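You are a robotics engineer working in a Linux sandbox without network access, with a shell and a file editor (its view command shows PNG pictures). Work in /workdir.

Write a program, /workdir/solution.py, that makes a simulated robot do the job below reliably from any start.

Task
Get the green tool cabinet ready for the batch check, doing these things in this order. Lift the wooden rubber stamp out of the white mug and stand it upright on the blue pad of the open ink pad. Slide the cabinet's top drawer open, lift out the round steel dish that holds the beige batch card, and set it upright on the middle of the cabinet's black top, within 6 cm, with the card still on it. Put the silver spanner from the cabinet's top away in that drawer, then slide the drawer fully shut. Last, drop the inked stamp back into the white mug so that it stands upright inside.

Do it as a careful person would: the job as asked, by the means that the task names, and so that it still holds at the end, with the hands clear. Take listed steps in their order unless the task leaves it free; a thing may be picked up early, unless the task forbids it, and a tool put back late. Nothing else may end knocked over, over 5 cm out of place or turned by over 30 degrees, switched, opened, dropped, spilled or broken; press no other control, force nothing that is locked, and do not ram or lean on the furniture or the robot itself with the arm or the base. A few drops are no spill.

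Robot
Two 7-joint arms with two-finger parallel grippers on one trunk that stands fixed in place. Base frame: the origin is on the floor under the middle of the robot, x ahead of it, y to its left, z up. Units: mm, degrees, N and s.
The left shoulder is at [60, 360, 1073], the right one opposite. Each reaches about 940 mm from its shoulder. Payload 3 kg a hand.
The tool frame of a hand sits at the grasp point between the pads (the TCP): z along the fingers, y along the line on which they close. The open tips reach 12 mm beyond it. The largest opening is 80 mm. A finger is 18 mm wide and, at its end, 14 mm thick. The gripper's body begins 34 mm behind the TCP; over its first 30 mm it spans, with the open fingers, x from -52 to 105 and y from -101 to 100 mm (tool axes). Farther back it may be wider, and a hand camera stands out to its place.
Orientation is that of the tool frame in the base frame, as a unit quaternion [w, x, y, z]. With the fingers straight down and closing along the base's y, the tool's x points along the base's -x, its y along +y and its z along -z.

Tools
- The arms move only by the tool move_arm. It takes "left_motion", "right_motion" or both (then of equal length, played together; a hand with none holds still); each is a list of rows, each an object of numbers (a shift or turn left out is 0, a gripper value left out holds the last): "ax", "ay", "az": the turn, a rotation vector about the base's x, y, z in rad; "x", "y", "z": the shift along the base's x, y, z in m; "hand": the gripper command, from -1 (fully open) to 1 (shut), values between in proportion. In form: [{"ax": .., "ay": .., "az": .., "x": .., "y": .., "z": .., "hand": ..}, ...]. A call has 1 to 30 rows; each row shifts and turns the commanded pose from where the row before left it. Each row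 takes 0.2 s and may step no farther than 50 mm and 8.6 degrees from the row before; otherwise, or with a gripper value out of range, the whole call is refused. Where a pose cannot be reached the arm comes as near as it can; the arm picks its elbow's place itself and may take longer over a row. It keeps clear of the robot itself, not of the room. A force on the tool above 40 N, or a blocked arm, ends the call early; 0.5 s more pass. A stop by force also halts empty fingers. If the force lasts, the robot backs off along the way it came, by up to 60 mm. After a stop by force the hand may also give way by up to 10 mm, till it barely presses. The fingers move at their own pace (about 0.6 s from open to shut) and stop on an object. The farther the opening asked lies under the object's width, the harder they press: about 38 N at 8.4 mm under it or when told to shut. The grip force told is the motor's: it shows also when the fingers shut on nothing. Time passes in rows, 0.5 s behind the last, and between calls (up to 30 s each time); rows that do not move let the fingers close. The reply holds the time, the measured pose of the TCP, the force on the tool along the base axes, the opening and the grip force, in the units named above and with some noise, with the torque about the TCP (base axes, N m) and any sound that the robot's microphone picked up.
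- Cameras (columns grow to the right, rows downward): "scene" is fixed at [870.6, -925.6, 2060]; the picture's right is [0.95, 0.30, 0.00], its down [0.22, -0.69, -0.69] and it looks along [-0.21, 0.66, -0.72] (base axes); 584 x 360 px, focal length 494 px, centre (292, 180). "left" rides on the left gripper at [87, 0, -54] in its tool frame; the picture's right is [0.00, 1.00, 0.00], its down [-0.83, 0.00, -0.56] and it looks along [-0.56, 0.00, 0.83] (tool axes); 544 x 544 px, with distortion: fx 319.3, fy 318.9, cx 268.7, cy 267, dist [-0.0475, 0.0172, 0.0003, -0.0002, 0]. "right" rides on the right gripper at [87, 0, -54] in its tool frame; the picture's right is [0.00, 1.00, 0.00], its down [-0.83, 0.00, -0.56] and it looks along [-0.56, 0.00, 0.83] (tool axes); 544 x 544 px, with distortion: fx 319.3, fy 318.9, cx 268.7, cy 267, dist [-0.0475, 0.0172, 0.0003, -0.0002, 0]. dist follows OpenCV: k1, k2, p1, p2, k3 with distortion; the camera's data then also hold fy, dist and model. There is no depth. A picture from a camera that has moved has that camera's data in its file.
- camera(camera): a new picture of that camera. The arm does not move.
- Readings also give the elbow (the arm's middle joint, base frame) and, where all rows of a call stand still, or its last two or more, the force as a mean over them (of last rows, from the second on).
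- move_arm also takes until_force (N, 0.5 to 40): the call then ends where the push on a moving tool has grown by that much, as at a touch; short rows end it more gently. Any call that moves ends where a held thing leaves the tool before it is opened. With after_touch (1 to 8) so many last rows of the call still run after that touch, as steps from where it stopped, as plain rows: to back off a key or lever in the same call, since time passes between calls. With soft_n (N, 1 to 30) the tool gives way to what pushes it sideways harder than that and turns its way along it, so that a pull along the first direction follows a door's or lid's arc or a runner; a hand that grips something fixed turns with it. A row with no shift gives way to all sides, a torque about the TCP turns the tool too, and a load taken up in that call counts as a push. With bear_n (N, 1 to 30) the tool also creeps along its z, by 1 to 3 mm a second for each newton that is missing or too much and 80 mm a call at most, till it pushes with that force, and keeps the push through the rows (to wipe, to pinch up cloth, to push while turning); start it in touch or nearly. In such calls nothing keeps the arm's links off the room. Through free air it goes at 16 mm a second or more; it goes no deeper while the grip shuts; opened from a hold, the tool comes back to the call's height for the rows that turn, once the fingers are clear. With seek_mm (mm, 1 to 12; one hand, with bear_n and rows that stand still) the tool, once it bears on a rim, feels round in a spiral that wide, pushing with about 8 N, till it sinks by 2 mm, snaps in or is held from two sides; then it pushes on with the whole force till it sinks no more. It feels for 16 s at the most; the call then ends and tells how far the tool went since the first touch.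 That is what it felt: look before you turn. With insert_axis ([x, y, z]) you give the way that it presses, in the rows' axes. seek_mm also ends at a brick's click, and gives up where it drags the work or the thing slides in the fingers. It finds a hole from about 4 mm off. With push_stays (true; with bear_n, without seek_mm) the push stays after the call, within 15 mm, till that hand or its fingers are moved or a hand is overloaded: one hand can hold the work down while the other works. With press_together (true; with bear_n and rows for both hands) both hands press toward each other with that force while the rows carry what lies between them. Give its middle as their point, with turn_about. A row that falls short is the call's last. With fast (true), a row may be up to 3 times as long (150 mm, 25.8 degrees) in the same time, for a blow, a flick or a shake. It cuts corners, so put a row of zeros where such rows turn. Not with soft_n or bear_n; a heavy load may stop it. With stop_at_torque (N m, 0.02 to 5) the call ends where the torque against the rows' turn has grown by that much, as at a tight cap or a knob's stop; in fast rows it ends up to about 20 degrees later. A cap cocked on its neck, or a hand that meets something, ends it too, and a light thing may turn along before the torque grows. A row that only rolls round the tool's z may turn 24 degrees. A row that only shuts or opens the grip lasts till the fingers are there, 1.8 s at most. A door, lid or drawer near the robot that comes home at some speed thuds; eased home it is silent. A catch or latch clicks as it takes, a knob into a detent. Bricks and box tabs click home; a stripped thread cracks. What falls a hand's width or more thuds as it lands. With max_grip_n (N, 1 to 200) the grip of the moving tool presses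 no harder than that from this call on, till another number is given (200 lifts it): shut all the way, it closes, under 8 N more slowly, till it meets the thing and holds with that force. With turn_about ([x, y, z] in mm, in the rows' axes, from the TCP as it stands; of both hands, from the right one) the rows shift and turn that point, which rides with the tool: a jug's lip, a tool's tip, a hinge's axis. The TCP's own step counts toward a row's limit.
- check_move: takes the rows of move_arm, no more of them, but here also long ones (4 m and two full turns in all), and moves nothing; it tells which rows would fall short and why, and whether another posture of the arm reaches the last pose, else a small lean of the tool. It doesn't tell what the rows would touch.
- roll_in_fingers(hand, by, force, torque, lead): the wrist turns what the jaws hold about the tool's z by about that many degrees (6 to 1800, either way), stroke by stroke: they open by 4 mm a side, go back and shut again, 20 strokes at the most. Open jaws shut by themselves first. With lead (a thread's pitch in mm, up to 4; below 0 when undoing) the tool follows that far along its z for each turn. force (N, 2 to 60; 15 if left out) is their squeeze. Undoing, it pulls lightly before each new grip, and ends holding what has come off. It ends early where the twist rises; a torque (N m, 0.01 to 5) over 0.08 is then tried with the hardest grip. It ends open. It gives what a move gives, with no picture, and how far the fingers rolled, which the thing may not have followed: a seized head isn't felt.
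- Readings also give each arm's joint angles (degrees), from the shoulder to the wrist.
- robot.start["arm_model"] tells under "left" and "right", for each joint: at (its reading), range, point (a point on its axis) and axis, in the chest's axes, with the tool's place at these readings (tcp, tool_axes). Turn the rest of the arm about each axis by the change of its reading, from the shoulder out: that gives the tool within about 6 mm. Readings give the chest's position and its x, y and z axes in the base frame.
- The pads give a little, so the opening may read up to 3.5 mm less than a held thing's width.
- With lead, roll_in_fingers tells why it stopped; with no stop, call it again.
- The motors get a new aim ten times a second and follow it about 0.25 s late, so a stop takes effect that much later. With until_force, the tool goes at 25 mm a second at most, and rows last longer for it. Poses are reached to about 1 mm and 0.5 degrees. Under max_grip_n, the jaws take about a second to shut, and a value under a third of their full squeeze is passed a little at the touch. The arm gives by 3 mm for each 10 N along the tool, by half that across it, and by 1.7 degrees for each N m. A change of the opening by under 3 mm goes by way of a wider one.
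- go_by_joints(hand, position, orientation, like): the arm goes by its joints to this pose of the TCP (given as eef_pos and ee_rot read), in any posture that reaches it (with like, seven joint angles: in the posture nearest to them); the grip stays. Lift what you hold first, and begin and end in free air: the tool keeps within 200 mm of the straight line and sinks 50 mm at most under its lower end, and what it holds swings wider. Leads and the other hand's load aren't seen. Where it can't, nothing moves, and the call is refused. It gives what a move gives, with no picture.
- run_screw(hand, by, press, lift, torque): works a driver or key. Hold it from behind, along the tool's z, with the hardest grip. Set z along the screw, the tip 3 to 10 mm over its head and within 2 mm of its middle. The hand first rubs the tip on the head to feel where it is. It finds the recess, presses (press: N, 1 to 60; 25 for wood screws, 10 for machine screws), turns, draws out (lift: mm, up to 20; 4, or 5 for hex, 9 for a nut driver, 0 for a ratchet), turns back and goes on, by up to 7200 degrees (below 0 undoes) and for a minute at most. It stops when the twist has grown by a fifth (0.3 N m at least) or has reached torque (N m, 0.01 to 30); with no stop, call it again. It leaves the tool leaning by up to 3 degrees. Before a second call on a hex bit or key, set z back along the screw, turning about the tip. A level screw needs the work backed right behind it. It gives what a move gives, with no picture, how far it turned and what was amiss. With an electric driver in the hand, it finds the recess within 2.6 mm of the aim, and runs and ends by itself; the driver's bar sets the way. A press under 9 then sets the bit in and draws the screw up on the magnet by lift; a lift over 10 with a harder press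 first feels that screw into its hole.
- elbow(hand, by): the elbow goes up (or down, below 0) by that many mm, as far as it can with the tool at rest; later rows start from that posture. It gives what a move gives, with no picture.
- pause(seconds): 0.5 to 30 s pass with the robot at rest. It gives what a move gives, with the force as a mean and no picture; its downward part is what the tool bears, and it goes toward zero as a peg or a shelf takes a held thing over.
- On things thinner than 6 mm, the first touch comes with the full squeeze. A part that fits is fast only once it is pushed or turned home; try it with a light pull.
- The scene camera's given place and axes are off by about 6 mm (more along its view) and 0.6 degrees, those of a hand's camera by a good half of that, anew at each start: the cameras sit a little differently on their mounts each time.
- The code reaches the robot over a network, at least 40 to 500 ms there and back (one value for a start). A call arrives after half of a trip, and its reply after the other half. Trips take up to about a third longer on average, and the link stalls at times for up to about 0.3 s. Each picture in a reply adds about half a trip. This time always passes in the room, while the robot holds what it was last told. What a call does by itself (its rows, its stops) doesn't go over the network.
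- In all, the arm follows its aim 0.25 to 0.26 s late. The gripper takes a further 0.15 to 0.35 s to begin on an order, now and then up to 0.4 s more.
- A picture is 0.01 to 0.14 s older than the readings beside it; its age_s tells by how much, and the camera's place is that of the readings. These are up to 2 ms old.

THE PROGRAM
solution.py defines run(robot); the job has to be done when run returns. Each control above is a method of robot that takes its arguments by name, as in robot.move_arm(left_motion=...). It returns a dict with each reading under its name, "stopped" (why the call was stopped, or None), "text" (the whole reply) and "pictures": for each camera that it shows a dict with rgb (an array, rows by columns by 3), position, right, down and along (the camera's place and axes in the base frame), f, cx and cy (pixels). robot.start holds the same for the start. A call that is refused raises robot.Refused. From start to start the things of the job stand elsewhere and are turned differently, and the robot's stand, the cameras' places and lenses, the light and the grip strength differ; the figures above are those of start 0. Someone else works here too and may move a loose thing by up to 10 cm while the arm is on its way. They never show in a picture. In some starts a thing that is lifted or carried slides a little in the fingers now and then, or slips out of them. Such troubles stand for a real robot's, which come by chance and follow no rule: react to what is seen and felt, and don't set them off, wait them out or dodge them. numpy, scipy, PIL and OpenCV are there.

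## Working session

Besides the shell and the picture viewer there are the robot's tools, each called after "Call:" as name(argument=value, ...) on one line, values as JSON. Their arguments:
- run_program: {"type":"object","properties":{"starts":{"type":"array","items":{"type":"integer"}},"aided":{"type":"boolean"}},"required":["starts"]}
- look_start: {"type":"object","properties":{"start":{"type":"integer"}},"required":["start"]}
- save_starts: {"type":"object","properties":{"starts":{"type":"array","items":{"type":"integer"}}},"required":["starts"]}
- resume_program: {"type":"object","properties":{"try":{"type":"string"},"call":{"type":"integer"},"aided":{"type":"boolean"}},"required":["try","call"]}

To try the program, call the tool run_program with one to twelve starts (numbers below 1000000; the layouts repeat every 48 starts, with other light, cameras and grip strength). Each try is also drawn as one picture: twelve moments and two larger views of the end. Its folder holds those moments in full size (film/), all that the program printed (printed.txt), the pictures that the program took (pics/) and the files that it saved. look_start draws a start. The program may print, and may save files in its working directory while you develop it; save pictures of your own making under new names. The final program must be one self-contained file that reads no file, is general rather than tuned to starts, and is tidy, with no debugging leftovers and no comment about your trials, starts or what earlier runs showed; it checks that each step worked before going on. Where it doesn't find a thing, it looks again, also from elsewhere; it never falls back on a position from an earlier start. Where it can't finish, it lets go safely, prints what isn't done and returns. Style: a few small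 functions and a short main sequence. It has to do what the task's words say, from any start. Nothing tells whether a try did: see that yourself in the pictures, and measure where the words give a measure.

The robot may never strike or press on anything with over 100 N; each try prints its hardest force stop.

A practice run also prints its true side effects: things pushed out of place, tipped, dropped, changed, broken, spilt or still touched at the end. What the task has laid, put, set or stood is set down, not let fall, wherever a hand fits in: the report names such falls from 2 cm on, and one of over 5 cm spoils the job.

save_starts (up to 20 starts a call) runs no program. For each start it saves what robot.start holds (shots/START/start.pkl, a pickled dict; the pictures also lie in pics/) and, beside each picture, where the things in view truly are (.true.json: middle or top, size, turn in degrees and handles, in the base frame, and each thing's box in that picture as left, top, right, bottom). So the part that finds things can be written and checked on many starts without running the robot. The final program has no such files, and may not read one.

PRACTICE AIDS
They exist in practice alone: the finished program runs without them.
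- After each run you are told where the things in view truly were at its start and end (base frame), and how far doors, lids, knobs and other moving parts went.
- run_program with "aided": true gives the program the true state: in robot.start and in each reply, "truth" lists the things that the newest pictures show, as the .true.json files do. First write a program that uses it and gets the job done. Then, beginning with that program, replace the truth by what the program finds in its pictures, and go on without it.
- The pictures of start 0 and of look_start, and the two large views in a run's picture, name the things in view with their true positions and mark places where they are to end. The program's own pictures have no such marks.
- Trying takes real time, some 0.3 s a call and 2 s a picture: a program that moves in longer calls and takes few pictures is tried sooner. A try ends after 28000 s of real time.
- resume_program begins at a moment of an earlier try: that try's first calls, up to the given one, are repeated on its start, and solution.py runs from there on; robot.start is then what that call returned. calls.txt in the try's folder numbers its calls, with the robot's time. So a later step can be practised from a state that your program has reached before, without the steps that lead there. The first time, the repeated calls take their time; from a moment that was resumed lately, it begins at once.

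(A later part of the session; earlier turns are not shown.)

```bash
cd /workdir; cat src/c_arm.py src/d_plan.py
```

```text
# ----------------------------------------------------------------------------------------- arms

HAND = np.vstack([
    grid([-19, 19], np.linspace(-100, 100, 9), [-34]), grid([-26, 26], np.linspace(-100, 100, 5), [-65, -95]),
    grid([-52], [-15, 15], [-45, -83]), grid([72, 109], [-15, 15], [-49, -83]), [[45, 0, -76]],
    ring(45, -105, 8), ring(60, -135, 8), ring(48, -170, 8)])
STRETCH = 719                                   # shoulder to wrist with the elbow straight
HIGH = 1220                                     # above this height the hands travel freely


def fingers(opening):
    """Points on the outside of the two fingers."""
    profile = (0, 11), (7, 11), (14.5, 11), (0, 2), (14.5, 2), (0, -6), (14.5, -6), (20, -16), (0, -26), (26, -26)
    return np.array([[x, side * (opening / 2 + y), z] for x, side, (y, z) in product((-9, 0, 9), (-1, 1), profile)])


class Arm:
    """One arm, moved by poses in the cabinet's frame."""

    def __init__(self, robot, name, cabinet):
        self.robot, self.name, self.side = robot, name, 1 if name == "left" else -1
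        self.reply, self.parked = robot.start, False
        self.cabinet, self.aim = np.eye(4), tool_pose(robot.start, name)
        self.refer_to(cabinet)

    def refer_to(self, cabinet):
        self.cabinet, self.aim = cabinet, np.linalg.inv(cabinet) @ self.cabinet @ self.aim
        self.shoulder = placed(np.linalg.inv(cabinet), [[60, 360 * self.side, 1073]])[0]

    def read(self, what):
        return self.reply[f"{self.name}_{what}"]

    def pose(self):
        return np.linalg.inv(self.cabinet) @ tool_pose(self.reply, self.name)

    def wrist(self, poses):
        """For tool poses: the wrist's place, the reach to spare, and the angle of the last joint."""
        x, z = poses[..., :3, 0], poses[..., :3, 2]
        out = poses[..., :3, 3] - 207 * z - self.shoulder
        across = unit(out - (out * z).sum(-1, keepdims=True) * z)
        out = out - 88 * across
        roll = np.degrees(np.arctan2(-(x * np.cross(z, across)).sum(-1), -(x * across).sum(-1)))
        return self.shoulder + out, STRETCH - np.linalg.norm(out, axis=-1), (225 - self.side * roll) % 360 - 225

    def slack(self, poses):
        """How far (mm or degrees) the poses are from the limits of the arm."""
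        _, spare, roll = self.wrist(poses)
        return np.minimum.reduce([spare, STRETCH - spare - 300, 110 - roll, roll + 200])

    def body(self, poses):
        """Points on the outside of the hand, the wrist and the forearm."""
        wrist = self.wrist(poses)[0]
        back = unit(self.shoulder - wrist)
        aside = unit(np.cross(back, [0, 0, 1]))
        under = [wrist + a * back + b * aside - [0, 0, 58] for a in (0, 70, 140) for b in (-80, -27, 27, 80)]
        return np.concatenate([placed(poses, HAND), np.stack(under, -2)], -2)

    def within_reach(self, pose):
        """The pose, drawn toward the shoulder as far as the reach asks."""
        while self.wrist(pose)[1] < 4:
            pose = shifted(pose, 2 * unit((self.shoulder - pose[:3, 3]) * [1, 1, 0]))
        return pose

    def rows(self, poses, steps, swing=8):
        rows, last = [], self.aim
        for pose, step in zip(poses, np.broadcast_to(steps, len(poses))):
            shift = pose[:3, 3] - last[:3, 3]
            spin = Rotation.from_matrix(pose[:3, :3] @ last[:3, :3].T).as_rotvec()
            count = int(max(np.linalg.norm(shift) / step, np.degrees(np.linalg.norm(spin)) / swing)) + 1
            values = np.r_[self.cabinet[:3, :3] @ shift / 1000, self.cabinet[:3, :3] @ spin] / count
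            rows += [dict(zip(("x", "y", "z", "ax", "ay", "az"), values.tolist()))] * count
            last = pose
        return rows

    def can_move(self, *poses):
        rows = self.rows(poses, 1000, swing=170)
        return "fall short" not in self.robot.check_move(**{self.name + "_motion": rows})["text"]

    def move(self, *poses, step=45, **options):
        """Go through the poses in straight lines; False if the arm stopped or fell short."""
        rows, self.parked = self.rows(poses, step), False
        for first in range(0, len(rows), 30):
            self.reply = self.robot.move_arm(**{self.name + "_motion": rows[first:first + 30]}, **options)
            if self.reply["stopped"] or "out of reach" in self.reply["text"]:
                self.aim = self.pose()
                return False
        self.aim = poses[-1]
        return True

    def ease_to(self, pose, force, *via):
        """Go the last bit slowly, making up for the arm's own error; returns the way left at a touch."""
        way, self.aim = [self.aim, *via], self.pose()
        way.append(shifted(pose, (way[-1] - pose)[:3, 3] * 20 / max(gap(way[-1], pose), 20)))
        self.move(*way, pose, step=[6] * len(way) + [3], until_force=force)
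        return gap(self.pose(), pose)

    def grip(self, opening):
        """Set the fingers; returns the width of what they hold."""
        for _ in range(3):
            self.reply = self.robot.move_arm(**{self.name + "_motion": [{"hand": 1 - opening / 40}]})
            if not self.reply["stopped"]:
                break
            self.aim = self.pose()
            self.move(shifted(self.aim, [0, 0, 1]))
        return self.holds()

    def straddle(self, pose, opening):
        """Ease the open fingers round a thing; if their backs brush against something, narrow them and go on."""
        left = self.ease_to(pose, 4)
        if 2.5 < left < 12:
            self.grip(opening - 5)
            left = self.ease_to(pose, 4)
        return left < 4.5

    def holds(self):
        return self.read("opening") if self.read("finger_force") > 8 else 0

    def in_the_open(self, pose):
        """The pose, kept well off the wall and within reach."""
        return self.within_reach(shifted(pose, [min(WALL - 160 - pose[0, 3], 0), 0, 0]))

    def off_the_wall(self, pose):
        """The pose, moved as far as it takes to keep the wrist off the wall and within reach."""
        return self.within_reach(shifted(pose, [min(WALL - 30 - self.body(pose)[:, 0].max(), 0), 0, 0]))

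    def rise(self):
        if self.aim[2, 3] < HIGH - 1:
            self.move(self.in_the_open(raised(self.aim, HIGH)))

    def fly(self, pose):
        """Take the empty hand to a high pose, and the arm to its plain elbow-up posture."""
        self.rise()
        pose = self.in_the_open(pose)
        wrist, _, roll = self.wrist(pose)
        out = self.cabinet[:3, :3] @ (wrist - self.shoulder)
        goal = self.cabinet @ pose
        try:
            self.reply = self.robot.go_by_joints(
                hand=self.name, position=goal[:3, 3].tolist(),
                orientation=np.roll(Rotation.from_matrix(goal[:3, :3]).as_quat(), 1).tolist(),
                like=[float(-self.side * np.degrees(np.arctan2(out[1], out[0]))), 20, 0, 80, 0, 80, float(roll)])
        except self.robot.Refused:
            return self.can_move(pose) and self.move(pose)
        self.aim, self.parked = self.pose() if self.reply["stopped"] else pose, False
        return not self.reply["stopped"]

    def lookout(self, target, azimuth):
        """A high pose from which the camera, facing about that way, has a point in the middle of its clear view."""
        spot = self.in_the_open(at(*target[:2], 1370, azimuth) @ at(-230) @ hand_down())[:3, 3]
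        x, y, z = target - spot
        lean = np.clip(np.degrees(np.arctan2(np.hypot(x, y) + 87, 54 - z)) - 26, 0, 40)
        return at(*spot) @ hand_down(np.degrees(np.arctan2(y, x)), lean)

    def glide(self, goal, via):
        """Take the hand by way of a point to a pose, turning it the way round that the wrist allows."""
        start, spin = self.aim, Rotation.from_matrix((goal @ np.linalg.inv(self.aim))[:3, :3])
        twist = (np.degrees(2 * np.arctan2(*spin.as_quat()[2:])) + 180) % 360 - 180
        swing = (Rotation.from_euler("z", -twist, degrees=True) * spin).as_rotvec()
        paths = []
        for angle in (twist, twist - 360 * np.sign(twist)):
            times = np.linspace(0, 1, 3 + 2 * int(max(abs(angle), 60 * np.linalg.norm(swing)) / 48))
            path = np.array([at(yaw=angle * t) for t in times])
            path[:, :3, :3] = path[:, :3, :3] @ Rotation.from_rotvec(times[:, None] * swing).as_matrix() @ start[:3, :3]
            path[:, :3, 3] = np.transpose([np.interp(times, (0, 0.5, 1), xs) for xs in zip(start[:3, 3], via, goal[:3, 3])])
            paths.append(path)
        path = min(paths, key=lambda poses: abs(np.diff(self.wrist(poses)[2])).sum())
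        keep = self.in_the_open if abs(twist) + 60 * np.linalg.norm(swing) > 30 else self.within_reach
        return self.move(*map(keep, path[1:-1]), goal, step=30)

    def park(self):
        if not self.parked:
            azimuth = 25 * self.side - yaw_of(self.cabinet)
            self.parked = self.fly(at(*self.shoulder[:2], 1350, azimuth) @ at(480) @ hand_down())


def tool_pose(reply, hand):
    """A hand's measured pose in the base frame."""
    pose = at(*reply[hand + "_eef_pos"])
    pose[:3, :3] = Rotation.from_quat(np.roll(reply[hand + "_ee_rot"], -1)).as_matrix()
    return pose


# ------------------------------------------------------------------------------------- planning

class Kind:
    """How a thing is handled: its grips with their costs, its outline, and the fingers' settings."""

    def __init__(self, grips, outline, opening, width, sag, carry, hub=0):
        self.grips = np.array([grip for grip, _ in grips])
        self.costs = np.array([cost for _, cost in grips], float)
        self.outline, self.opening, self.width = outline, opening, width
        self.sag = sag                                  # how far it may hang lower than thought
        self.carry, self.hub = carry, hub               # the height at which a point on its axis is carried


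def tip_depth(lean):
    """How far the lowest corner of a leaning finger lies under the grasp point."""
    return 11 * np.cos(np.radians(lean)) + 9 * np.sin(np.radians(lean))


STAMP_OUTLINE = np.vstack([grid([-31, 0, 31], [-16, 16], [3, 19]), ring(16, KNOB, 4), [[0, 0, 78]]])
KINDS = {
    "stamp": Kind([(at(z=KNOB) @ hand_down(azimuth, lean) @ at(-min(lean / 5, 6), 0, -6.5, roll),
                    0.25 * lean + 2 * (roll and lean > 30))
                   for azimuth, lean, roll in grid(range(0, 360, 15), range(0, 57, 8), (0, 180))],
                  STAMP_OUTLINE, opening=38, width=(24, 33), sag=14, carry=1116, hub=KNOB),
    "fallen stamp": Kind([(at(z=KNOB - 1) @ hand_down(azimuth + side, lean) @ at(0, 0, -5, roll + skew), (abs(side) + abs(skew)) / 4)
                          for azimuth, side, lean, roll, skew
                          in grid(range(0, 360, 90), (0, -13, 13), range(45, 136, 15), (0, 180), (0, -27, 27))],
                         STAMP_OUTLINE, opening=39, width=(24, 34), sag=14, carry=1116, hub=KNOB),
    "dish": Kind([(at(yaw=angle) @ at(y=48, z=17) @ turn("x", -16) @ at(z=tip_depth(lean))
                   @ hand_down(azimuth, lean, roll), 0.2 * lean)
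                  for angle, azimuth, lean, roll in grid(range(0, 360, 15), (0, 180), (0, 15, 30, 42), (0, 180))
                  if lean or not azimuth],
                 np.vstack([ring(55, 35), ring(45, 3), grid([-64, 0, 64], [-38, 38], [CARD_HEIGHT])]),
                 opening=24, width=(0.5, 8), sag=26, carry=1070),
    "spanner": Kind([(at(x=along, z=2 + tip_depth(lean)) @ hand_down(azimuth, lean, roll), 0.2 * abs(along) + 0.4 * lean)
                     for along, azimuth, lean, roll in grid(range(-48, 49, 12), (0, 180), (0, 12, 25), (0, 180))
                     if lean or not azimuth],
                    grid(np.linspace(-87, 87, 7), [-13, 13], [4]), opening=26, width=(6, 16), sag=22, carry=1070)}
# What the things take up: upright cylinders by the middle of their top and their radius; for the stamp, balls.
BULK = {"mug": [(0, 0, 80, 44), (62, 0, 72, 14)], "dish": [(0, 0, 35, 56), (0, 0, 15, 74)],
        "stamp": [(x, 0, 10, 16) for x in (-18, 0, 18)] + [(0, 0, 30, 8), (0, 0, 45, 11), (0, 0, KNOB, 16)],
        "pad": [(x, y, z, 42) for x in (-22, 22) for y, z in ((0, 2), (72, -7))],
        "spanner": [(x, 0, 7, 8.5) for x in range(-54, 55, 12)] + [(-76, 0, 9, 12), (73, 0, 9, 16)]}
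POKES = np.array([at(z=2 + tip_depth(lean)) @ hand_down(azimuth, lean, roll)
                  for azimuth, lean, roll in grid(range(0, 360, 30), (0, 45), (0, 180)) if lean or not roll])
TIGHT, AMPLE = -3, 22                           # the least room that may still do, and more than enough


class Room:
    """What is known of the cabinet: where the things are and how far the drawer is out."""

    def __init__(self):
        self.things, self.drawer = {}, 0.0

    def kind(self, name):
        return KINDS["fallen stamp" if name == "stamp" and not upright(self.things[name]) else name]

    def rest(self, name):
        """The way in which a thing rests now."""
        return min(all_rests(name), key=lambda rest: np.linalg.norm(rest[2, :3] - self.things[name][2, :3]))

    def in_mug(self, poses):
        off = poses[..., :3, 3] - self.things["mug"][:3, 3]
        return (np.linalg.norm(off[..., :2], axis=-1) < 25) & (off[..., 2] < MUG_HEIGHT - 15)

    def surfaces(self):
        return [box(FACE, -FACE, -340, 340, RAIL, TOP), box(LIP - self.drawer, -FACE, -313, 313, 0, FLOOR),
                box(WALL, 2000, -3000, 3000, 0, 3000)]

    def edges(self):
        """The mat's rim and the drawer's walls."""
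        solids = [box(LIP - self.drawer, INSIDE_FRONT - self.drawer, -313, 313, 800, PULL_TOP)]
        for s in (-1, 1):
            solids += [box(*sorted([s * MAT[0], -s * FACE]), -340, 340, RAIL, RIM),
                       box(FACE, -FACE, *sorted([s * MAT[1], s * 340]), RAIL, RIM),
                       box(INSIDE_FRONT - self.drawer, 0, *sorted([s * INSIDE_SIDE, s * 320]), 800, PULL_TOP)]
        return solids

    def bulk(self, but=()):
        """The things, as upright cylinders."""
        tops = [(placed(pose, [point])[0] + [0, 0, radius * (name == "stamp")], radius)
                for name, pose in self.things.items() if name not in but for *point, radius in BULK[name]]
        return [cylinder(top, radius, (FLOOR if top[2] < RAIL else TOP) - 20, top[2]) for top, radius in tops]

    def obstacles(self, but=()):
        return self.edges() + self.bulk(but)

    def slide(self, to):
        """Note that the drawer, with what lies in it, has moved."""
        for name, pose in self.things.items():
            if pose[2, 3] < RAIL:
                self.things[name] = shifted(pose, [self.drawer - to, 0, 0])
        self.drawer = to

    def ways(self, name, poses):
        """For each pose of a thing, the shifts that take it out from under the top or out of the mug and up to
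        its carrying height; the stamp rises away from a near edge."""
        kind, ways = self.kind(name), np.zeros((len(poses), 4, 3))
        under = placed(poses, kind.outline)[..., 0].max(-1) - FACE + 10
        ways[:, 2:, 0] = -np.where(poses[:, 2, 3] < RAIL, under.clip(0), 0)[:, None]
        ways[:, 1:3, 2] = 24
        if name == "stamp":
            ways[:, 2, 2] += 62 * self.in_mug(poses)
            inward = poses[:, :3, 3].clip([-110, -200, 0], [WALL, 200, HIGH]) - poses[:, :3, 3]
            room = clearance(poses[:, None, :3, 3] + inward[:, None] * [[0.5], [1]], self.bulk(["stamp", "pad"]))
            ways[:, 3] = inward * (room[:, None] > 60)
        ways[:, 3, 2] = np.maximum(kind.carry - poses[:, 2, 3] - kind.hub * poses[:, 2, 2], ways[:, 2, 2])
        return ways

    def ease(self, arm, name, poses, grips):
        """The least room (to the arm's limits and to the obstacles) with the thing at each of the
        poses in each of the grips, on the whole way up from there; below -100 where that can't work."""
        if len(poses) > 1 and len(poses) * len(grips) > 2000:
            return np.vstack([self.ease(arm, name, half, grips) for half in np.array_split(poses, 2)])
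        ways = self.ways(name, poses)
        ways = np.concatenate([ways, ways[:, 2:].mean(1, keepdims=True)], 1)
        tools = shifted(np.repeat((poses[:, None] @ grips)[:, :, None], 5, 2), ways[:, None])
        inside = np.broadcast_to(self.in_mug(poses)[:, None] & (name == "stamp"), tools.shape[:2])
        lean = np.degrees(np.arccos(-tools[:, :, 0, 2, 2].clip(-1, 1)))
        ease = np.minimum(arm.slack(tools[:, :, :3]).min(-1), np.where(inside, 30 - 0.56 * lean, 2 * (70 - lean))).clip(None, AMPLE)
        good = ease > TIGHT
        tools = tools[good]
        body = clearance(arm.body(tools), self.obstacles([name]) + self.surfaces()).min(-1)
        tips = placed(tools[:, :3], fingers(self.kind(name).opening))
        room = np.where(inside[good], AMPLE, clearance(tips, self.obstacles([name])).min(-1))
        room = np.minimum(2 * room + 3, 12 * clearance(tips[:, 0], self.surfaces()) + 8)
        ease[good] = np.minimum.reduce([ease[good], body, np.maximum(room, room / 5)])
        return ease - 30 * (ease <= 0) - 100 * (ease <= TIGHT)

    def roomy(self, arms, name):
        return any(self.ease(arm, name, self.things[name][None], self.kind(name).grips).max() > 9 for arm in arms)

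    def best_goals(self, arm, name, grips, goals):
        """For each grip: the worth of the best of the goals, and that goal."""
        poses, costs = goals
        worth = self.ease(arm, name, poses, grips) - costs[:, None]
        return worth.max(0), poses[worth.argmax(0)]

    def plan(self, arms, name, goals, missed):
        """The worth, arm and grip of the best way to take a thing to one of the goals; grips near
        poses of the hand that have missed it are worth less."""
        kind, plans = self.kind(name), []
        costs = kind.costs + [sum(20 * (change(self.things[name] @ grip, miss) < 20) for miss in missed) for grip in kind.grips]
        for arm in arms:
            take = self.ease(arm, name, self.things[name][None], kind.grips)[0]
            good = np.flatnonzero(take > -100)
            if len(good):
                put = self.best_goals(arm, name, kind.grips[good], goals)[0]
                worth = np.minimum(take[good], put) + 0.2 * (take[good] + put) - costs[good]
                plans.append((worth.max(), arm, kind.grips[good[worth.argmax()]]))
        return max(plans, key=lambda plan: plan[0], default=(-np.inf, None, None))

    def free(self, name, poses, costs, margin):
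        """Those of the poses at which the thing touches nothing; a tight place costs more."""
        room = clearance(placed(poses, KINDS[name].outline), self.obstacles([name]))
        if room.max() <= 3:
            raise Failed(f"there is no room for the {name}")
        return poses[room > 3], (costs + (margin - room).clip(0))[room > 3]

    def anywhere(self, arms, name, rests):
        """Roomy places on the top, handy for both arms, with the thing resting in one of the given ways."""
        spots = grid(range(-120, 121, 30), range(-210, 211, 30), [TOP + 5])
        room = clearance(spots[:, None], self.obstacles([name]))
        reach = np.sort([np.linalg.norm(spots - arm.shoulder, axis=1) for arm in arms], 0)
        order = np.argsort(0.7 * reach[1] + 0.3 * reach[0] - 2.5 * room.clip(None, 130) + 1000 * (room < 45))
        chosen = []
        for spot in spots[order]:
            if len(chosen) < 6 and all(np.linalg.norm(spot - other) > 50 for other in chosen):
                chosen.append(spot)
        poses = np.array([at(x, y, TOP, yaw) @ rest for x, y, _ in chosen for yaw in range(0, 360, 30) for rest in rests])
        return self.free(name, poses, np.zeros(len(poses)), 20)

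    def spare(self, arms, name):
        """Places for setting a thing down anyhow, if possible upright."""
        poses, costs = self.anywhere(arms, name, all_rests(name))
        return poses, costs + 10 * (poses[:, 2, 2] < 0.9)

    def standing(self, arms):
        """Places for standing the stamp up; from a slight tilt it settles by itself."""
        tilts = [at()] + [at(z=10) @ turn("y", angle) for angle in (-18, 18)] + [at(z=2) @ turn("x", angle) for angle in (-9, 9)]
        poses, costs = self.anywhere(arms, "stamp", tilts)
        return poses, costs + 3 * (poses[:, 2, 2] < 0.999)

    def on_pad(self):
        shifts = grid((-11, 0, 11), (-6, 0, 6), (-8, 0, 8, 172, 180, 188))
        off = abs(shifts[:, 0]) * 0.5 + abs(shifts[:, 1]) + abs((shifts[:, 2] + 90) % 180 - 90) * 0.7
        return np.array([self.things["pad"] @ at(x, y, 0, yaw) for x, y, yaw in shifts])[off < 12], off[off < 12]

    def stamp_on_pad(self):
        stamp = np.linalg.inv(self.things["pad"]) @ self.things["stamp"]
        return upright(stamp) and (abs(placed(stamp, STAMP_OUTLINE)[:, :2]) < [52, 33]).all()

    def stamp_in_mug(self):
        stamp = self.things["stamp"]
        return upright(stamp) and self.in_mug(stamp) and stamp[2, 3] < TOP + 20

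    def into_mug(self):
        return np.array([at(*self.things["mug"][:2, 3], TOP + MUG_FLOOR, yaw) for yaw in range(0, 360, 15)]), np.zeros(24)

    def on_middle(self):
        spots = np.vstack([[[0, 0, 0]], ring(20, count=6), ring(40, count=8)])
        poses = np.array([at(x, y, TOP, yaw) for x, y, _ in spots for yaw in range(0, 360, 20)])
        return self.free("dish", poses, 0.25 * np.hypot(poses[:, 0, 3], poses[:, 1, 3]), 15)

    def into_drawer(self):
        middle = (INSIDE_FRONT - self.drawer + FACE) / 2
        spots = grid((-45, 0), (-160, -80, 0, 80, 160), (0, 15, 40), range(0, 360, 30))
        poses = np.array([at(middle + x, y, FLOOR + z, yaw) for x, y, z, yaw in spots])
        clear = placed(poses, KINDS["spanner"].outline)[..., 0].max(1) < FACE - 10
        return self.free("spanner", poses[clear], abs(spots[clear, :3]) @ [0.05, 0.01, 0.7], 12)

    def hooks(self):
        """Ways to draw the dish out from under the top with shut fingers: their first poses, costs, and the stroke."""
        x, y, z = self.things["dish"][:3, 3]
        starts = np.array([at(x - 34, y, FLOOR + tip + tip_depth(lean)) @ hand_down(0, lean, roll)
                           for tip, lean, roll in grid((19, 25), (0, 15, 30, 45), (0, 180))])
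        return [(starts, 0, np.array([-stroke, 0, 0])) for stroke in (80, 60, 45, 30) if z < RAIL and x - stroke > FACE - 95]

    def nudges(self, arms, name):
        """Likewise for pushing the spanner or the fallen stamp; those that leave it handiest come first."""
        pose, kind, others, nudges = self.things[name], self.kind(name), self.obstacles([name]), []
        points, surface = np.array(BULK[name])[:, :3], FLOOR if pose[2, 3] < RAIL else TOP
        for way, aside in grid(range(0, 360, 30), (0, -0.6, 0.6)):
            frame = at(*placed(pose, points).mean(0)[:2], surface, yaw_of(pose) + way)
            x, y, _ = placed(np.linalg.inv(frame) @ pose, points).T
            after = frame @ at(55 - 50 * abs(aside), yaw=-45 * aside) @ np.linalg.inv(frame) @ pose
            line = aside * (abs(y).max() + 14)
            if clearance(placed(after, points), others) < 14 or (abs(aside) and abs(line) < 20):
                continue
            starts = np.array([frame @ at(x[abs(y - line).argsort()[:2]].min() - back, line) @ POKES for back in range(6, 56, 2)])
            tips = placed(starts, fingers(0))
            room = np.minimum.reduce([clearance(tips, self.obstacles())]
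                                     + [clearance(tips + on * frame[:3, 0], others) for on in (15, 30, 45)])
            back = (room.clip(None, 4) - 0.1 * np.arange(len(room))[:, None]).argmax(0), np.arange(len(POKES))
            ease = max(self.ease(arm, name, after[None], kind.grips).max() for arm in arms)
            if room[back].max() > -1:
                costs = 4 * (4 - room[back]).clip(0) + 100 * (room[back] < -1) + back[0] / 2
                worth = min(ease, 15) - 4 * abs(aside) - 8 * (way % 90 > 0) - costs.min() / 3
                nudges.append((worth, starts[back], costs, 62 * frame[:3, 0]))
        return [nudge[1:] for nudge in sorted(nudges, key=lambda nudge: -nudge[0])]

    def halfway(self, arms, name, goals):
        """Free places on the top from which one of the arms can take the thing on to the goals."""
        kind, (poses, costs) = self.kind(name), self.anywhere(arms, name, [self.rest(name)])
        onward = np.full(len(poses), -200.0)
        for arm in arms:
            take = self.ease(arm, name, poses, kind.grips)
            good = take.max(0) > 0
            if good.any():
                put = self.best_goals(arm, name, kind.grips[good], goals)[0]
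                worth = np.minimum(take[:, good], put) - kind.costs[good]
                onward = np.maximum(onward, worth.max(1))
        return poses, costs + (AMPLE - 5 - onward).clip(0)

    def via(self, name, start, end):
        """A point by which to carry a thing, so that it passes neither over other things nor near an edge."""
        vias = np.vstack([[(start + end) / 2], grid(range(-300, 121, 30), range(-270, 271, 45), [end[2]])])
        times = np.linspace(0, 1, 8)[:, None, None]
        points = np.concatenate([start + times * (vias - start), vias + times * (end - vias)]) * [1, 1, 0] + [0, 0, TOP + 5]
        room = np.minimum.reduce([clearance(points[:, :, None], self.bulk([name])) + 30, MAT[1] - abs(points[..., 1]),
                                  points[..., 0] + MAT[0] + self.drawer])
        lengths = np.linalg.norm([vias - start, end - vias], axis=2)
        return vias[(lengths * (1 + (90 - room).clip(0).reshape(2, 8, -1).mean(1) / 12)).sum(0).argmin()]


def all_rests(name):
    return [rest @ turn("z", flip) for rest in LOOKS[name].rests for flip in (0, 180)]


def upright(pose):
    return pose[2, 2] > 0.95
```

```bash
cd /workdir; cat src/e_job.py; cat dev/harness.py; cat dev/brief.sh dev/build.sh
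```

```text
# ---------------------------------------------------------------------------------------- doing

class Job:
    """The robot's two arms at work on the cabinet."""

    def __init__(self, robot):
        self.robot, self.room = robot, Room()
        self.eyes = Eyes(robot, self.room)
        self.arms = [Arm(robot, name, self.eyes.cabinet) for name in ("left", "right")]

    def make_way_for(self, arm):
        for other in self.arms:
            if other is not arm:
                other.park()

    def stand_clear(self):
        """Set down whatever is still in a hand, and take both hands away."""
        for arm in self.arms:
            if arm.holds() > 0.5:
                arm.ease_to(raised(arm.aim, FLOOR), 3)
                arm.grip(40)
            arm.park()

    def lookouts(self, target):
        """Send one hand after another to one place after another from which it sees a point."""
        for azimuth, arm in product((0, 55, -55), sorted(self.arms, key=lambda arm: np.linalg.norm(arm.shoulder - target))):
            self.make_way_for(arm)
            if arm.fly(arm.lookout(target, azimuth)):
                yield arm

    def locate_cabinet(self):
        if not any(self.eyes.align(arm.name) for arm in self.lookouts(np.array([-30, 0, TOP]))):
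            raise Failed("I can't make out the cabinet")
        for arm in self.arms:
            arm.refer_to(self.eyes.cabinet)

    def look(self, arm, *wanted):
        """Whether a hand's camera sees all the wanted things from where it is."""
        return set(wanted) <= self.eyes.survey(self.eyes.view(arm.name), *wanted)

    def find(self, *names, near=(-30, 0, TOP)):
        """Look afresh for the things: first near a point, then all over the top and the open drawer."""
        missing, drawer = set(names), [(FACE - self.room.drawer / 2, y, FLOOR) for y in (-150, 150)]
        for target in [near, (0, -200, TOP), (0, 200, TOP)] + (drawer if self.room.drawer > 50 else []):
            for arm in islice(self.lookouts(np.array(target, float)), 3):
                missing -= self.eyes.survey(self.eyes.view(arm.name), *missing)
                if not missing:
                    return
        raise Failed("I can't find the " + " and the ".join(missing))

    def way(self, arm, name, pose, grip):
        """The hand's poses from a thing's place up to its carrying height, and on to where it sees that place."""
        tools = [shifted(pose @ grip, by) for by in self.room.ways(name, pose[None])[0]]
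        back = 100 + 60 * max(tools[0][2, 0], 0)
        view = raised(shifted(tools[2], -back * tools[0][:3, 2]), tools[3][2, 3] + 15)
        return [tools[0], *map(arm.within_reach, tools[1:]), arm.off_the_wall(view)]

    def holding(self, arm, name):
        low, high = self.room.kind(name).width
        return low < arm.holds() < high

    def pick(self, arm, name, grip, missed):
        """Take a thing up; False if it wasn't where expected or didn't come along."""
        kind, things, expected = self.room.kind(name), self.room.things, self.room.things[name]
        view = self.way(arm, name, expected, grip)[-1]
        self.make_way_for(arm)
        arm.grip(kind.opening)
        if arm.fly(raised(view, HIGH)) and arm.move(view) and self.look(arm, name):
            if change(things[name], expected) > 16:
                return False
            *way, view = self.way(arm, name, things[name], grip)
            if (arm.move(raised(way[2], way[3][2, 3]), way[2], way[1], step=25) and arm.straddle(way[0], kind.opening)
                    and arm.grip(0) and self.holding(arm, name)):
                arm.move(*way[1:], step=20)
                if self.holding(arm, name):
                    return True
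            else:
                missed.append(way[0])
            self.let_go(arm, name)
        else:
            missed.append(expected @ grip)
        self.find(name, near=expected[:3, 3])
        return False

    def let_go(self, arm, name):
        arm.grip(self.room.kind(name).opening - 2)
        arm.move(arm.within_reach(raised(arm.aim, max(arm.aim[2, 3], 1100))), step=25)

    def carry(self, arm, name, goal):
        arm.glide(goal, self.room.via(name, arm.aim[:3, 3], goal[:3, 3]))
        return self.holding(arm, name)

    def regrip(self, arm, name, grip, *wanted):
        """Look with a thing in the hand; returns the grip as it is now, and whether the wanted things showed."""
        view, pose = self.eyes.view(arm.name), arm.pose() @ np.linalg.inv(grip)
        if name == "stamp":
            pose = self.eyes.stamp_in_hand(view, pose)
        return np.linalg.inv(pose) @ arm.pose(), set(wanted) <= self.eyes.survey(view, *wanted, **{name: pose})

    def bring_over(self, arm, name, grip, goals, marks):
        """Carry the held thing over the best goal, looking on the way for the things that mark it; returns the way
        down and the grip, or None if the thing is lost, the marks don't show or no goal can be reached."""
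        heights, looking = [0, 70, 140], ()
        for left in range(6, -1, -1):
            grip, seen = self.regrip(arm, name, grip, *looking)
            looking = marks = () if looking and seen else marks
            worth, poses = self.room.best_goals(arm, name, grip[None], goals())
            if worth[0] < -100 or marks and not heights:
                return None
            *_, above, view = way = self.way(arm, name, poses[0], grip)
            if marks:
                aside = 100 * view[:3, 1] * np.sign((arm.aim / 2 - view)[:2, 3] @ view[:2, 1] + 1e-6)
                above = arm.off_the_wall(arm.in_the_open(shifted(view, aside + [0, 0, heights.pop(0)])))
            elif change(above, arm.aim) < 20 or not left:
                return way, grip
            if not self.carry(arm, name, above):
                return None

    def set_down(self, arm, name, way, grip):
        """Lower the held thing till it touches; unless it has met something too early, let go and look at it."""
        goal, _, near, above, view = way
        if arm.move(above, raised(above, min(above[2, 3], goal[2, 3] + 110)), step=25):
            early = arm.ease_to(shifted(goal, [0, 0, -12]), 3, near) - 12
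            log("early", early)
            if early < self.room.kind(name).sag and self.holding(arm, name):
                pose = arm.pose() @ np.linalg.inv(grip)
                if self.room.in_mug(pose):
                    arm.move(shifted(arm.aim, [0, 0, 6]))       # lower down, opening fingers would jam in the mug
                self.let_go(arm, name)
                self.room.things[name] = pose
                if not (arm.move(view) and self.look(arm, name)):
                    self.find(name, near=pose[:3, 3])
                return True
        if self.holding(arm, name):
            arm.move(raised(arm.aim, above[2, 3]), above, step=20)
        return False

    def put(self, arm, name, grip, goals, marks):
        """Set the held thing down at the best of the goals, or else on a free place; False if it fell."""
        for aims, signs in [(goals, marks)] * 3 + [(lambda: self.room.spare(self.arms, name), ())] * 2:
            over = self.bring_over(arm, name, grip, aims, signs)
            if over and self.set_down(arm, name, *over):
                return True
            if not self.holding(arm, name):
                break
        else:
            arm.ease_to(raised(arm.aim, FLOOR), 3)
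        self.let_go(arm, name)
        self.find(name, *marks, near=(*arm.aim[:2, 3], TOP))
        return False

    def loosen(self, name):
        """Slide a thing that the fingers can't get round to where they can; False if there is no way."""
        room = self.room
        if room.roomy(self.arms, name) or room.kind(name) is KINDS["stamp"]:
            return False
        for nudge in room.hooks() if name == "dish" else room.nudges(self.arms, name):
            if self.shove(*nudge, room.obstacles([name])):
                self.find(name, near=room.things[name][:3, 3])
                return True
        return False

    def bring(self, name, goals, done, *marks):
        """Set a thing down at one of the goals, even if it has fallen there; if need be, first stand it up,
        slide it clear or set it down halfway."""
        room, missed, nudges, laid, halfway = self.room, [], 0, True, False
        for _ in range(20):
            if laid and done():
                return
            aims, signs = (goals, marks) if upright(room.things[name]) else (lambda: room.standing(self.arms), ())
            worth, arm, grip = room.plan(self.arms, name, aims(), missed)
            log("plan", name, round(worth, 1), arm and arm.name, upright(room.things[name]))
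            if worth < 10 and nudges < 5 and self.loosen(name):
                nudges += 1
                continue
            stops = room.halfway(self.arms, name, aims()) if arm and worth < (-50 if halfway and laid else 8) else None
            detour = stops and room.plan(self.arms, name, stops, missed)
            halfway = bool(detour) and detour[0] > worth + 6
            if halfway:
                log("plan relay", name, round(detour[0], 1), detour[1] and detour[1].name)
                (worth, arm, grip), aims, signs = detour, lambda: stops, ()
            if worth < -100:
                break
            laid = self.pick(arm, name, grip, missed) and self.put(arm, name, grip, aims, signs)
        if not done():
            raise Failed(f"I can't get the {name} to its place")

    def shove(self, starts, costs, by, solids):
        """Set the shut fingers down at the easiest of the poses and slide them; returns how far they went."""
        tools, plans = np.array([shifted(starts, t * by) for t in (0, 0.5, 1)]), []
        for arm, other in (self.arms, self.arms[::-1]):
            free = np.minimum(clearance(arm.body(tools), solids + self.room.surfaces() + [cylinder(other.shoulder, 170, 0, 1500)]),
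                              clearance(placed(tools, HAND), [cylinder(arm.shoulder, 130, 0, 1500)]))
            ease = np.minimum(arm.slack(tools), 3 * free).min(0).clip(None, 60)
            plans += [(room - cost, arm, start) for room, cost, start in np.broadcast(ease, costs, range(len(starts)))
                      if room > 0 and cost < 100]
        way = unit(by)
        for worth, arm, index in sorted(plans, key=lambda plan: -plan[0])[:4]:
            start = starts[index]
            log("shove", worth, arm.name, start[:3, 3], start[:3, 2], by)
            self.make_way_for(arm)
            if not arm.fly(raised(start, HIGH)):
                continue
            arm.grip(0)
            if arm.move(shifted(start, [0, 0, 30]), step=25) and arm.ease_to(start, 4) < 6:
                arm.move(shifted(start, by - 25 * way), shifted(start, by), step=(5, 2), until_force=14)
                went = (arm.pose() - start)[:3, 3] @ way
                arm.move(shifted(arm.aim, -8 * way), shifted(arm.aim, -8 * way + [0, 0, 130]), step=25)
                return went
            arm.move(shifted(start, [0, 0, 130]))
        return 0

    def widest(self):
        """How far the drawer can come out before it meets the foot of an arm."""
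        widest = TRAVEL
        for x, y, _ in (arm.shoulder for arm in self.arms):
            aside = max(abs(y) - 313, 0)
            if aside < 85:
                widest = min(widest, LIP - x - np.sqrt(85 ** 2 - aside ** 2))
        return widest - 7 * (200 < widest < TRAVEL)

    def pull_ways(self, out):
        """Arms and poses for drawing the shut drawer out: level fingers that pinch the pull."""
        def strain(choice):
            arm, y, azimuth = choice
            wrists = [[LIP - x - 207, y - 3.5 * azimuth, PULL] - arm.shoulder for x in (0, out)]
            return max(abs(np.linalg.norm(wrists, axis=1) - 480)) + 5 * abs(azimuth)

        for arm, y, azimuth in sorted(product(self.arms, range(-250, 251, 50), (0, -15, 15)), key=strain)[:30]:
            roll = 90 if arm.shoulder[1] > y else -90
            way = [at(LIP + x, y, PULL + z) @ hand_down(azimuth, lean, roll) for x, z, lean in
                   [(-45, 200, 45), (-30, 0, 90), (3, 0, 90), (3 - out, 0, 90), (-25 - out, 0, 90), (-25 - out, 200, 45)]]
            if arm.can_move(*way):
                log("pull", arm.name, y, azimuth)
                yield arm, way

    def pull_drawer(self, out):
        self.make_way_for(None)
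        for arm, (above, before, start, end, behind, away) in self.pull_ways(out):
            arm.grip(50)
            if arm.move(above, before) and arm.ease_to(start, 5) < 6 and 20 < arm.grip(0) < 28:
                start = arm.pose()
                arm.move(end, step=18)
                self.room.slide(start[0, 3] - arm.pose()[0, 3])
            arm.grip(50)
            back = arm.aim[:3, 3] - end[:3, 3]
            arm.move(shifted(behind, back), shifted(away, back))
            log("drawer", self.room.drawer)
            if self.room.drawer > out - 15:
                return
            arm.park()
        raise Failed("the drawer doesn't come out")

    def shove_drawer(self, to):
        """Slide the drawer with shut fingers: behind its front to open it, on its pull to shut it."""
        room = self.room
        way, touch, lean = (-1, INSIDE_FRONT + 9, 0) if to > room.drawer else (1, LIP - 15, 22)
        for _ in range(3):
            starts = np.array([at(touch - room.drawer - 15 * way, y, PULL + lean / 3 - 2) @ hand_down(0, lean, roll)
                               for y, roll in grid(range(-240, 241, 40), (0, 180))])
            length = abs(to - room.drawer) + (15 if to else 25)
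            went = self.shove(starts, abs(starts[:, 1, 3]) / 20, np.array([way * length, 0, 0]), room.bulk())
            room.slide(room.drawer - way * max(went - 15, 0))
            log("drawer", room.drawer)
            if abs(room.drawer - to) < 8:
                return
        raise Failed("the drawer doesn't slide all the way")


def ink_stamp(job):
    room = job.room
    job.locate_cabinet()
    job.find("mug", "stamp", "pad", "spanner")
    job.bring("stamp", room.on_pad, room.stamp_on_pad, "pad")


def open_drawer(job):
    job.pull_drawer(min(AJAR, job.widest()))
    if job.widest() > job.room.drawer + 8:
        job.shove_drawer(job.widest())


def centre_dish(job):
    job.bring("dish", job.room.on_middle, lambda: gap(job.room.things["dish"], at(z=TOP)) < 52)


def move_dish(job):
    job.find("dish", near=(FACE - job.room.drawer / 2, 0, FLOOR))
    centre_dish(job)


def stow_spanner(job):
    job.bring("spanner", job.room.into_drawer, lambda: job.room.things["spanner"][2, 3] < RAIL)


def shut_drawer(job):
    job.shove_drawer(0)
    del job.room.things["spanner"]


def return_stamp(job):
    for _ in range(2):
        job.find("mug", "stamp", "dish")
        centre_dish(job)
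        job.bring("stamp", job.room.into_mug, job.room.stamp_in_mug, "mug")


STEPS = [("stand the stamp on the ink pad", ink_stamp), ("open the top drawer", open_drawer),
         ("set the dish on the middle of the top", move_dish), ("put the spanner in the drawer", stow_spanner),
         ("shut the drawer", shut_drawer), ("put the stamp back in the mug", return_stamp)]


def run(robot):
    job, left = Job(robot), list(STEPS)
    try:
        while left:
            left[0][1](job)
            left.pop(0)
    except (Failed, robot.Refused) as why:
        print(f"Stopped: {why}. Not done:", "; ".join(name for name, _ in left))
    job.stand_clear()




# ---- development harness
import pickle, time
np.set_printoptions(precision=1, suppress=True, linewidth=200)
NOW={}
def truth_poses(truth):
    N={'rubber stamp':'stamp','enamel mug':'mug','spanner':'spanner','steel parts dish':'dish'}; out={}
    for t in truth:
        n=N.get(t['name'])
        if t['name']=='ink pad' and 'top' in t: n='pad'; p=at(*t['top'],t['yaw'])
        elif n is None: continue
        elif n=='stamp':
            c=np.array(t['centre']); p=at(*c,t['yaw'])
            if t['tilt']>3:
                z=unit(np.array(t['handles'][0])-c); x=unit(p[:3,0]-z*(z@p[:3,0])+[0,0,1e-3]); p[:3,:3]=np.c_[x,np.cross(z,x),z]
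            p=p@at(z=-39)
        else:
            p=at(*t['centre'][:2],t['foot_top_z'][0]+(2 if n=='spanner' else 0),t['yaw'])
            if n=='mug': p=p@at(-15.5)
        out[n]=(p,t.get('tilt',0))
    return out
def show(p): return '%s y%d'%(np.round(p[:3,3]).astype(int),yaw_of(p))+(' t%d'%np.degrees(np.arccos(p[2,2].clip(-1,1))) if p[2,2]<.998 else '')
def log(*a):
    if a[0] in ('   see','   held'):
        name,score,pose=('stamp',*a[1:]) if a[0]=='   held' else a[1:4]; wanted=a[0]=='   held' or a[4]; a=[a[0],name+'!'*wanted,'%.2f'%score]
        if score<.3 and not wanted: return
        if pose is not None:
            a.append(show(pose)); T=NOW.get('truth',{}).get(name)
            if T:
                t=np.linalg.inv(NOW['job'].eyes.cabinet)@T[0]; a.append('err %s'%(pose-t)[:3,3])
                if gap(pose,t)>5 and score>LOOKS[name].least or T[1]>3: a.append(('WRONG ' if gap(pose,t)>5 else '')+'true %s tilt %d'%(show(t),T[1]))
    print(*a, file=open('log.txt', 'a'))
class Spy:
    def __init__(s, robot): s._r=robot; s.start=robot.start; s.Refused=robot.Refused; s.n=0; s.keep(robot.start)
    def keep(s,r):
        if r.get('pictures'):
            pickle.dump({k:v for k,v in r.items() if k!='text'},open('shot%03d.pkl'%s.n,'wb')); NOW['truth']=truth_poses(r.get('truth',[]))
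    def __getattr__(s, name):
        def call(**kw):
            try: r=getattr(s._r,name)(**kw)
            except s.Refused as e: log('REFUSED',name,e); raise
            s.n+=1
            if name=='camera':
                j=NOW.get('job'); r['state']=j and dict(things=dict(j.room.things),drawer=j.room.drawer,cabinet=j.eyes.cabinet,mount=j.eyes.mounts[kw['camera']])
                log('#%d'%s.n,'camera',kw['camera']); s.keep(r); return r
            if name=='check_move':
                if 'short' in r['text']: log('#%d'%s.n,'check',r['text'][:130])
                return r
            h=kw.get('hand') or ('left' if 'left_motion' in kw else 'right')
            rows=kw.get(h+'_motion',[]); j=NOW.get('job'); C=np.linalg.inv(j.eyes.cabinet) if j else np.eye(4)
            ex=[l.replace('the force on the tool changed by as much as was asked; the commanded pose now lies on the row\'s line, as far along as the tool got','touch')[:200] for l in r['text'].split('\n') if not l.startswith(('left_','right_','chest','clock','truth','stops so')) and 'joints allow' not in l]
            log('#%d'%s.n,r['clock'],h[0].upper(),name[:4],len(rows),kw.get('until_force',''),(C@tool_pose(r,h))[:3,3],'F',np.round(r[h+'_wrist_force']).astype(int),'w',r[h+'_opening'],'q',np.round(r[h+'_joint angles']).astype(int),*ex)
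            return r
        return call
_move=Arm.move
def _m(self,*poses,**kw):
    r=_move(self,*poses,**kw); e=self.pose()[:3,3]-poses[-1][:3,3]
    if np.linalg.norm(e)>3.5 and 'until_force' not in kw: log('      off',e,'lean',round(np.degrees(np.arccos(-poses[-1][2,2].clip(-1,1)))))
    return r
Arm.move=_m
_init=Job.__init__
def _i(self,robot): _init(self,robot); NOW['job']=self
Job.__init__=_i
_loc=Job.locate_cabinet
def _l(self):
    rough=self.eyes.cabinet; _loc(self); log('cabinet',self.eyes.cabinet[:2,3],'%.2f'%yaw_of(self.eyes.cabinet),'rough',rough[:2,3])
Job.locate_cabinet=_l
_run=run
def run(robot):
    t=time.process_time()
    try: _run(Spy(robot))
    finally: log('cpu',time.process_time()-t)
for d in "$@"; do echo == $d; grep -E "^(plan|shove|REFUSED|Stopped|cabinet|early|drawer|cpu|pull)|WRONG|stopped|reach|left the|slid|thud|heard" $d/log.txt | grep -v "hand): touch" | grep -v "was None" | cut -c1-220; cat $d/printed.txt; done
cd /workdir; cat src/a_head.py src/b_eyes.py src/c_arm.py src/d_plan.py src/e_job.py dev/harness.py $1 > solution.py; python3 -c "import solution"
```

```bash
cd /workdir; sh dev/brief.sh runs/020_start40; grep -n -B6 -A8 "40 N\|stopped" runs/020_start40/log.txt | cut -c1-260 | head -70; ls runs/020_start40 | head -20
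```

```text
== runs/020_start40
cabinet [826.5 -25.1] 44.64 rough [824.5 -20.3]
   see pad! 0.82 [148  81 974] y4 err [-4.5 -3.1 -0. ] WRONG true [153  84 974] y4 tilt 0
plan stamp -71.8 right True
plan relay stamp -4.5 right
early -0.5914404098837771
plan stamp 22.8 left True
early 0.49218867425296153
pull right -100 0
drawer 170.05717384172283
shove 54.0 right [-356.1 -120.   914. ] [ 0.  0. -1.] [-209.9    0.     0. ]
drawer 366.811422528682
plan dish 30.8 left True
early 7.23582357969736
plan spanner 30.8 right True
early -0.579756661672814
shove 52.0 right [-658.8 -160.   921.3] [ 0.4  0.  -0.9] [391.8   0.    0. ]
drawer -2.7431612813053903
   see pad 0.86 [148  81 974] y4 err [-4.8 -3.2 -0. ] WRONG true [153  84 974] y4 tilt 0
   see stamp! 0.83 [146  80 974] y7 err [-5.  -2.9 -0. ] WRONG true [151  83 974] y5 tilt 0
plan stamp -294.5 left True
plan relay stamp -7.7 left
#118 277.4 L go_b 0  [ 177.4  409.9 1324.1] F [-1 -1  1] w 38.5 q [ 0  6 -3 76 -2 88 16] stopped (left hand): the force on the tool passed its limit at 40 N (the readings are from after the stop); the commanded pose is n
plan stamp -294.5 left True
plan relay stamp -7.7 left
early -0.014184362038465181
plan stamp -3.9 right True
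   see pad 0.68 [147  83 974] y3 err [-5.6 -0.9 -0. ] WRONG true [153  84 974] y4 tilt 0
early 2.300057905073965
   see pad 0.92 [148  81 974] y3 err [-4.7 -3.6 -0. ] WRONG true [153  84 974] y4 tilt 0
cpu 45.790399108
14-#7 17.6 R go_b 0  [ -72.3 -146.7 1219.9] F [ 0 -1  1] w 38.5 q [ -3  33  23  70 -38  36  34]
15-#8 18.8 R move 2  [ -70.7 -146.2 1141.7] F [-1  0  0] w 38.5 q [ -1  35  18  77 -43  27  41]
16-#9 camera right
17-   see mug 0.47 [ -16 -196  960] y0 err [-0.1  1.8 -0. ]
18-   see stamp! 1.18 [ -16 -198  964] y0 err [-0.5  0.6 -0. ]
19-#10 22.9 R move 8  [ -18.  -197.7 1060.2] F [-1  1  0] w 38.5 q [  4  58  16  49 -40  30  34]
20:#11 25.4 R move 9 4 [ -14.4 -196.8 1039.7] F [-1  0  1] w 38.5 q [  4  60  16  48 -40  29  35] stopped in row 9 (right hand): touch
21-#12 26.8 R move 1  [ -13.9 -195.7 1039.9] F [0 0 0] w 33.3 q [  4  60  15  48 -40  29  35]
22:#13 28.8 R move 4 4 [ -17.1 -197.7 1037.8] F [0 0 0] w 33.4 q [  4  60  15  50 -40  28  34] stopped in row 4 (right hand): touch
23-#14 30.1 R move 1  [ -17.1 -197.7 1037.8] F [0 0 0] w 29.7 q [  4  60  15  50 -40  28  34]
24-#15 32.3 R move 7  [ -15.3 -196.5 1124.1] F [1 0 0] w 29.7 q [  5  58  18  40 -36  38  28]
25-#16 camera right
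26-   held stamp! 0.91 [ -17 -195 1049] y0 err [-1.4  1.8 -1.1]
27-#17 36.1 R move 8  [ -86.6    1.9 1126.4] F [ 1  0 -1] w 29.7 q [ 14  19   8  99 -53  25  63]
28-      off [ 1.3  2.5 -2.8] lean 48
29-#18 camera right
30-   held stamp! 0.91 [ -89    3 1052] y0 err [-1.7  0.6 -1.5]
31-#19 38.5 R move 2  [ -86.4    1.7 1126.5] F [0 0 0] w 29.7 q [ 14  19   8  99 -53  25  63]
32-      off [ 1.8  2.1 -2.4] lean 48
33:#20 44.1 R move 23 3 [ -88.8   -3.2 1033.9] F [0 0 0] w 29.6 q [ 16  26   4 100 -69  18  80] stopped in row 22 (right hand): touch
34-early -0.5914404098837771
35-#21 45.8 R move 1  [ -88.7   -3.3 1033.9] F [0 0 0] w 36.5 q [ 16  26   4 100 -69  18  80]
36-#22 47.2 R move 3  [ -88.4   -2.7 1100.5] F [ 0 -1 -1] w 36.5 q [ 13  21   8 100 -58  23  68]
37-#23 48.4 R move 2  [-139.8   55.6 1144.7] F [2 0 0] w 36.5 q [ 14   7  10 113 -56  24  69]
38-#24 camera right
39-   see mug 0.32 [ -18 -196  960] y-10 err [-1.2  1.1 -0. ]
40-   see stamp! 1.04 [-91  -3 960] y0 err [-2.   1.1 -0. ]
41-plan stamp 22.8 left True
--
59-   held stamp! 0.96 [  43   45 1070] y3 err [-0.7  3.7  0.7]
60-   see pad! 0.98 [151  85 974] y4 err [-1.4  0.8 -0. ]
61-#38 79.1 L move 5  [ 153.9   84.3 1124. ] F [1 0 0] w 29.8 q [ 23  40 -10  64  -4  43  25]
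62-#39 camera left
63-   held stamp! 0.96 [ 154   85 1052] y4 err [ 0.2 -0.1  0.4]
64-#40 81.6 L move 2  [ 153.2   83.7 1124. ] F [0 0 0] w 29.8 q [ 22  41 -10  63  -4  45  25]
65:#41 86.5 L move 21 3 [ 153.2   83.6 1046.1] F [0 0 1] w 29.8 q [22 43 -9 70 -4 35 25] stopped in row 19 (left hand): touch
66-early 0.49218867425296153
67-#42 87.9 L move 1  [ 153.2   83.6 1046. ] F [ 1 -1  0] w 36.0 q [22 43 -9 70 -4 35 25]
68-#43 89.3 L move 3  [ 152.5   82.9 1100.2] F [0 0 1] w 36.0 q [22 42 -9 65 -4 42 24]
69-#44 91.3 L move 2  [ 112.5  121.8 1141.1] F [0 0 0] w 36.0 q [ 26  28 -11  82  -7  39  27]
70-#45 camera left
71-   see pad 0.85 [150  86 974] y4 err [-2.2  1.6 -0. ]
72-   see stamp! 1.05 [151  83 974] y1 err [-0.1  0.  -0. ]
73-#46 94.2 L move 2  [  77.8  120.3 1221.2] F [ 1 -1  0] w 36.0 q [ 28  24 -10  76  -8  49  29]
--
107-#74 162.9 L move 1  [-390.6  171.4  881.9] F [0 3 6] w 4.1 q [ 61  28  -4 111 -22  33 -14]
108-#75 166.3 L move 13  [-390.5  171.7 1097.4] F [ 0  1 -3] w 3.3 q [ 58  12   0 101 -16  59 -24]
109-#76 camera left
110-#77 170.6 L move 14  [ -38.7   36.  1096.7] F [ 0  0 -2] w 3.3 q [ 33  47  -7  49  -3  70 -60]
111-#78 camera left
112-#79 172.6 L move 2  [ -38.    35.8 1095.6] F [ 0  0 -2] w 3.3 q [ 34  47  -7  49  -3  70 -60]
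113:#80 178.2 L move 26 3 [-35.6  36.5 994.8] F [-1  0 -2] w 3.3 q [ 35  47  -8  63  -2  56 -60] stopped in row 22 (left hand): touch
114-early 7.23582357969736
115-#81 179.8 L move 1  [-35.5  36.9 994.7] F [0 1 0] w 22.5 q [ 35  47  -8  63  -2  56 -60]
116-#82 181.6 L move 5  [ -35.7   37.4 1099.7] F [0 0 0] w 22.5 q [ 34  47  -7  49  -2  71 -61]
117-#83 182.8 L move 1  [ -55.8   56.8 1112.7] F [0 0 0] w 22.5 q [ 36  38  -8  61  -4  67 -59]
118-#84 camera left
119-   see dish! 0.82 [  0   0 960] y-2 err [ 0.2 -1.6 -0. ]
120-plan spanner 30.8 right True
121-#85 189.5 L move 3  [ -61.    72.5 1220. ] F [ 1  0 -1] w 22.5 q [ 34  40  -7  42  -3  84 -61]
--
130-#93 206.6 R move 1  [-132.4  185.8  972.5] F [0 0 0] w 12.6 q [ 36  24  -1 100   1  56  14]
131-#94 209.0 R move 8  [-133.6  186.6 1081.7] F [ 0 -1 -1] w 12.6 q [35 19 -1 92  0 70 14]
132-#95 camera right
133-#96 213.1 R move 12  [-404.     0.5 1083.1] F [0 1 0] w 12.6 q [ 19 -12 -13 130  -3  62 -36]
134-#97 camera right
135-#98 215.8 R move 6  [-402.7   -1.8  973.1] F [-1  0 -1] w 12.6 q [ 19  -3 -13 138  -1  45 -38]
136:#99 221.9 R move 26 3 [-403.9    1.6  864.3] F [ 0 -1  0] w 12.6 q [ 18  10 -11 141   4  28 -41] stopped in row 25 (right hand): touch
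137-early -0.579756661672814
138-#100 223.3 R move 1  [-404.     1.7  864.3] F [-1  0 -1] w 23.8 q [ 18  10 -11 141   4  28 -41]
calls.txt
film
film.png
log.txt
pics
printed.txt
shot000.pkl
shot003.pkl
shot005.pkl
shot009.pkl
shot016.pkl
shot018.pkl
shot024.pkl
shot030.pkl
shot035.pkl
shot037.pkl
shot039.pkl
shot045.pkl
shot066.pkl
shot071.pkl
```

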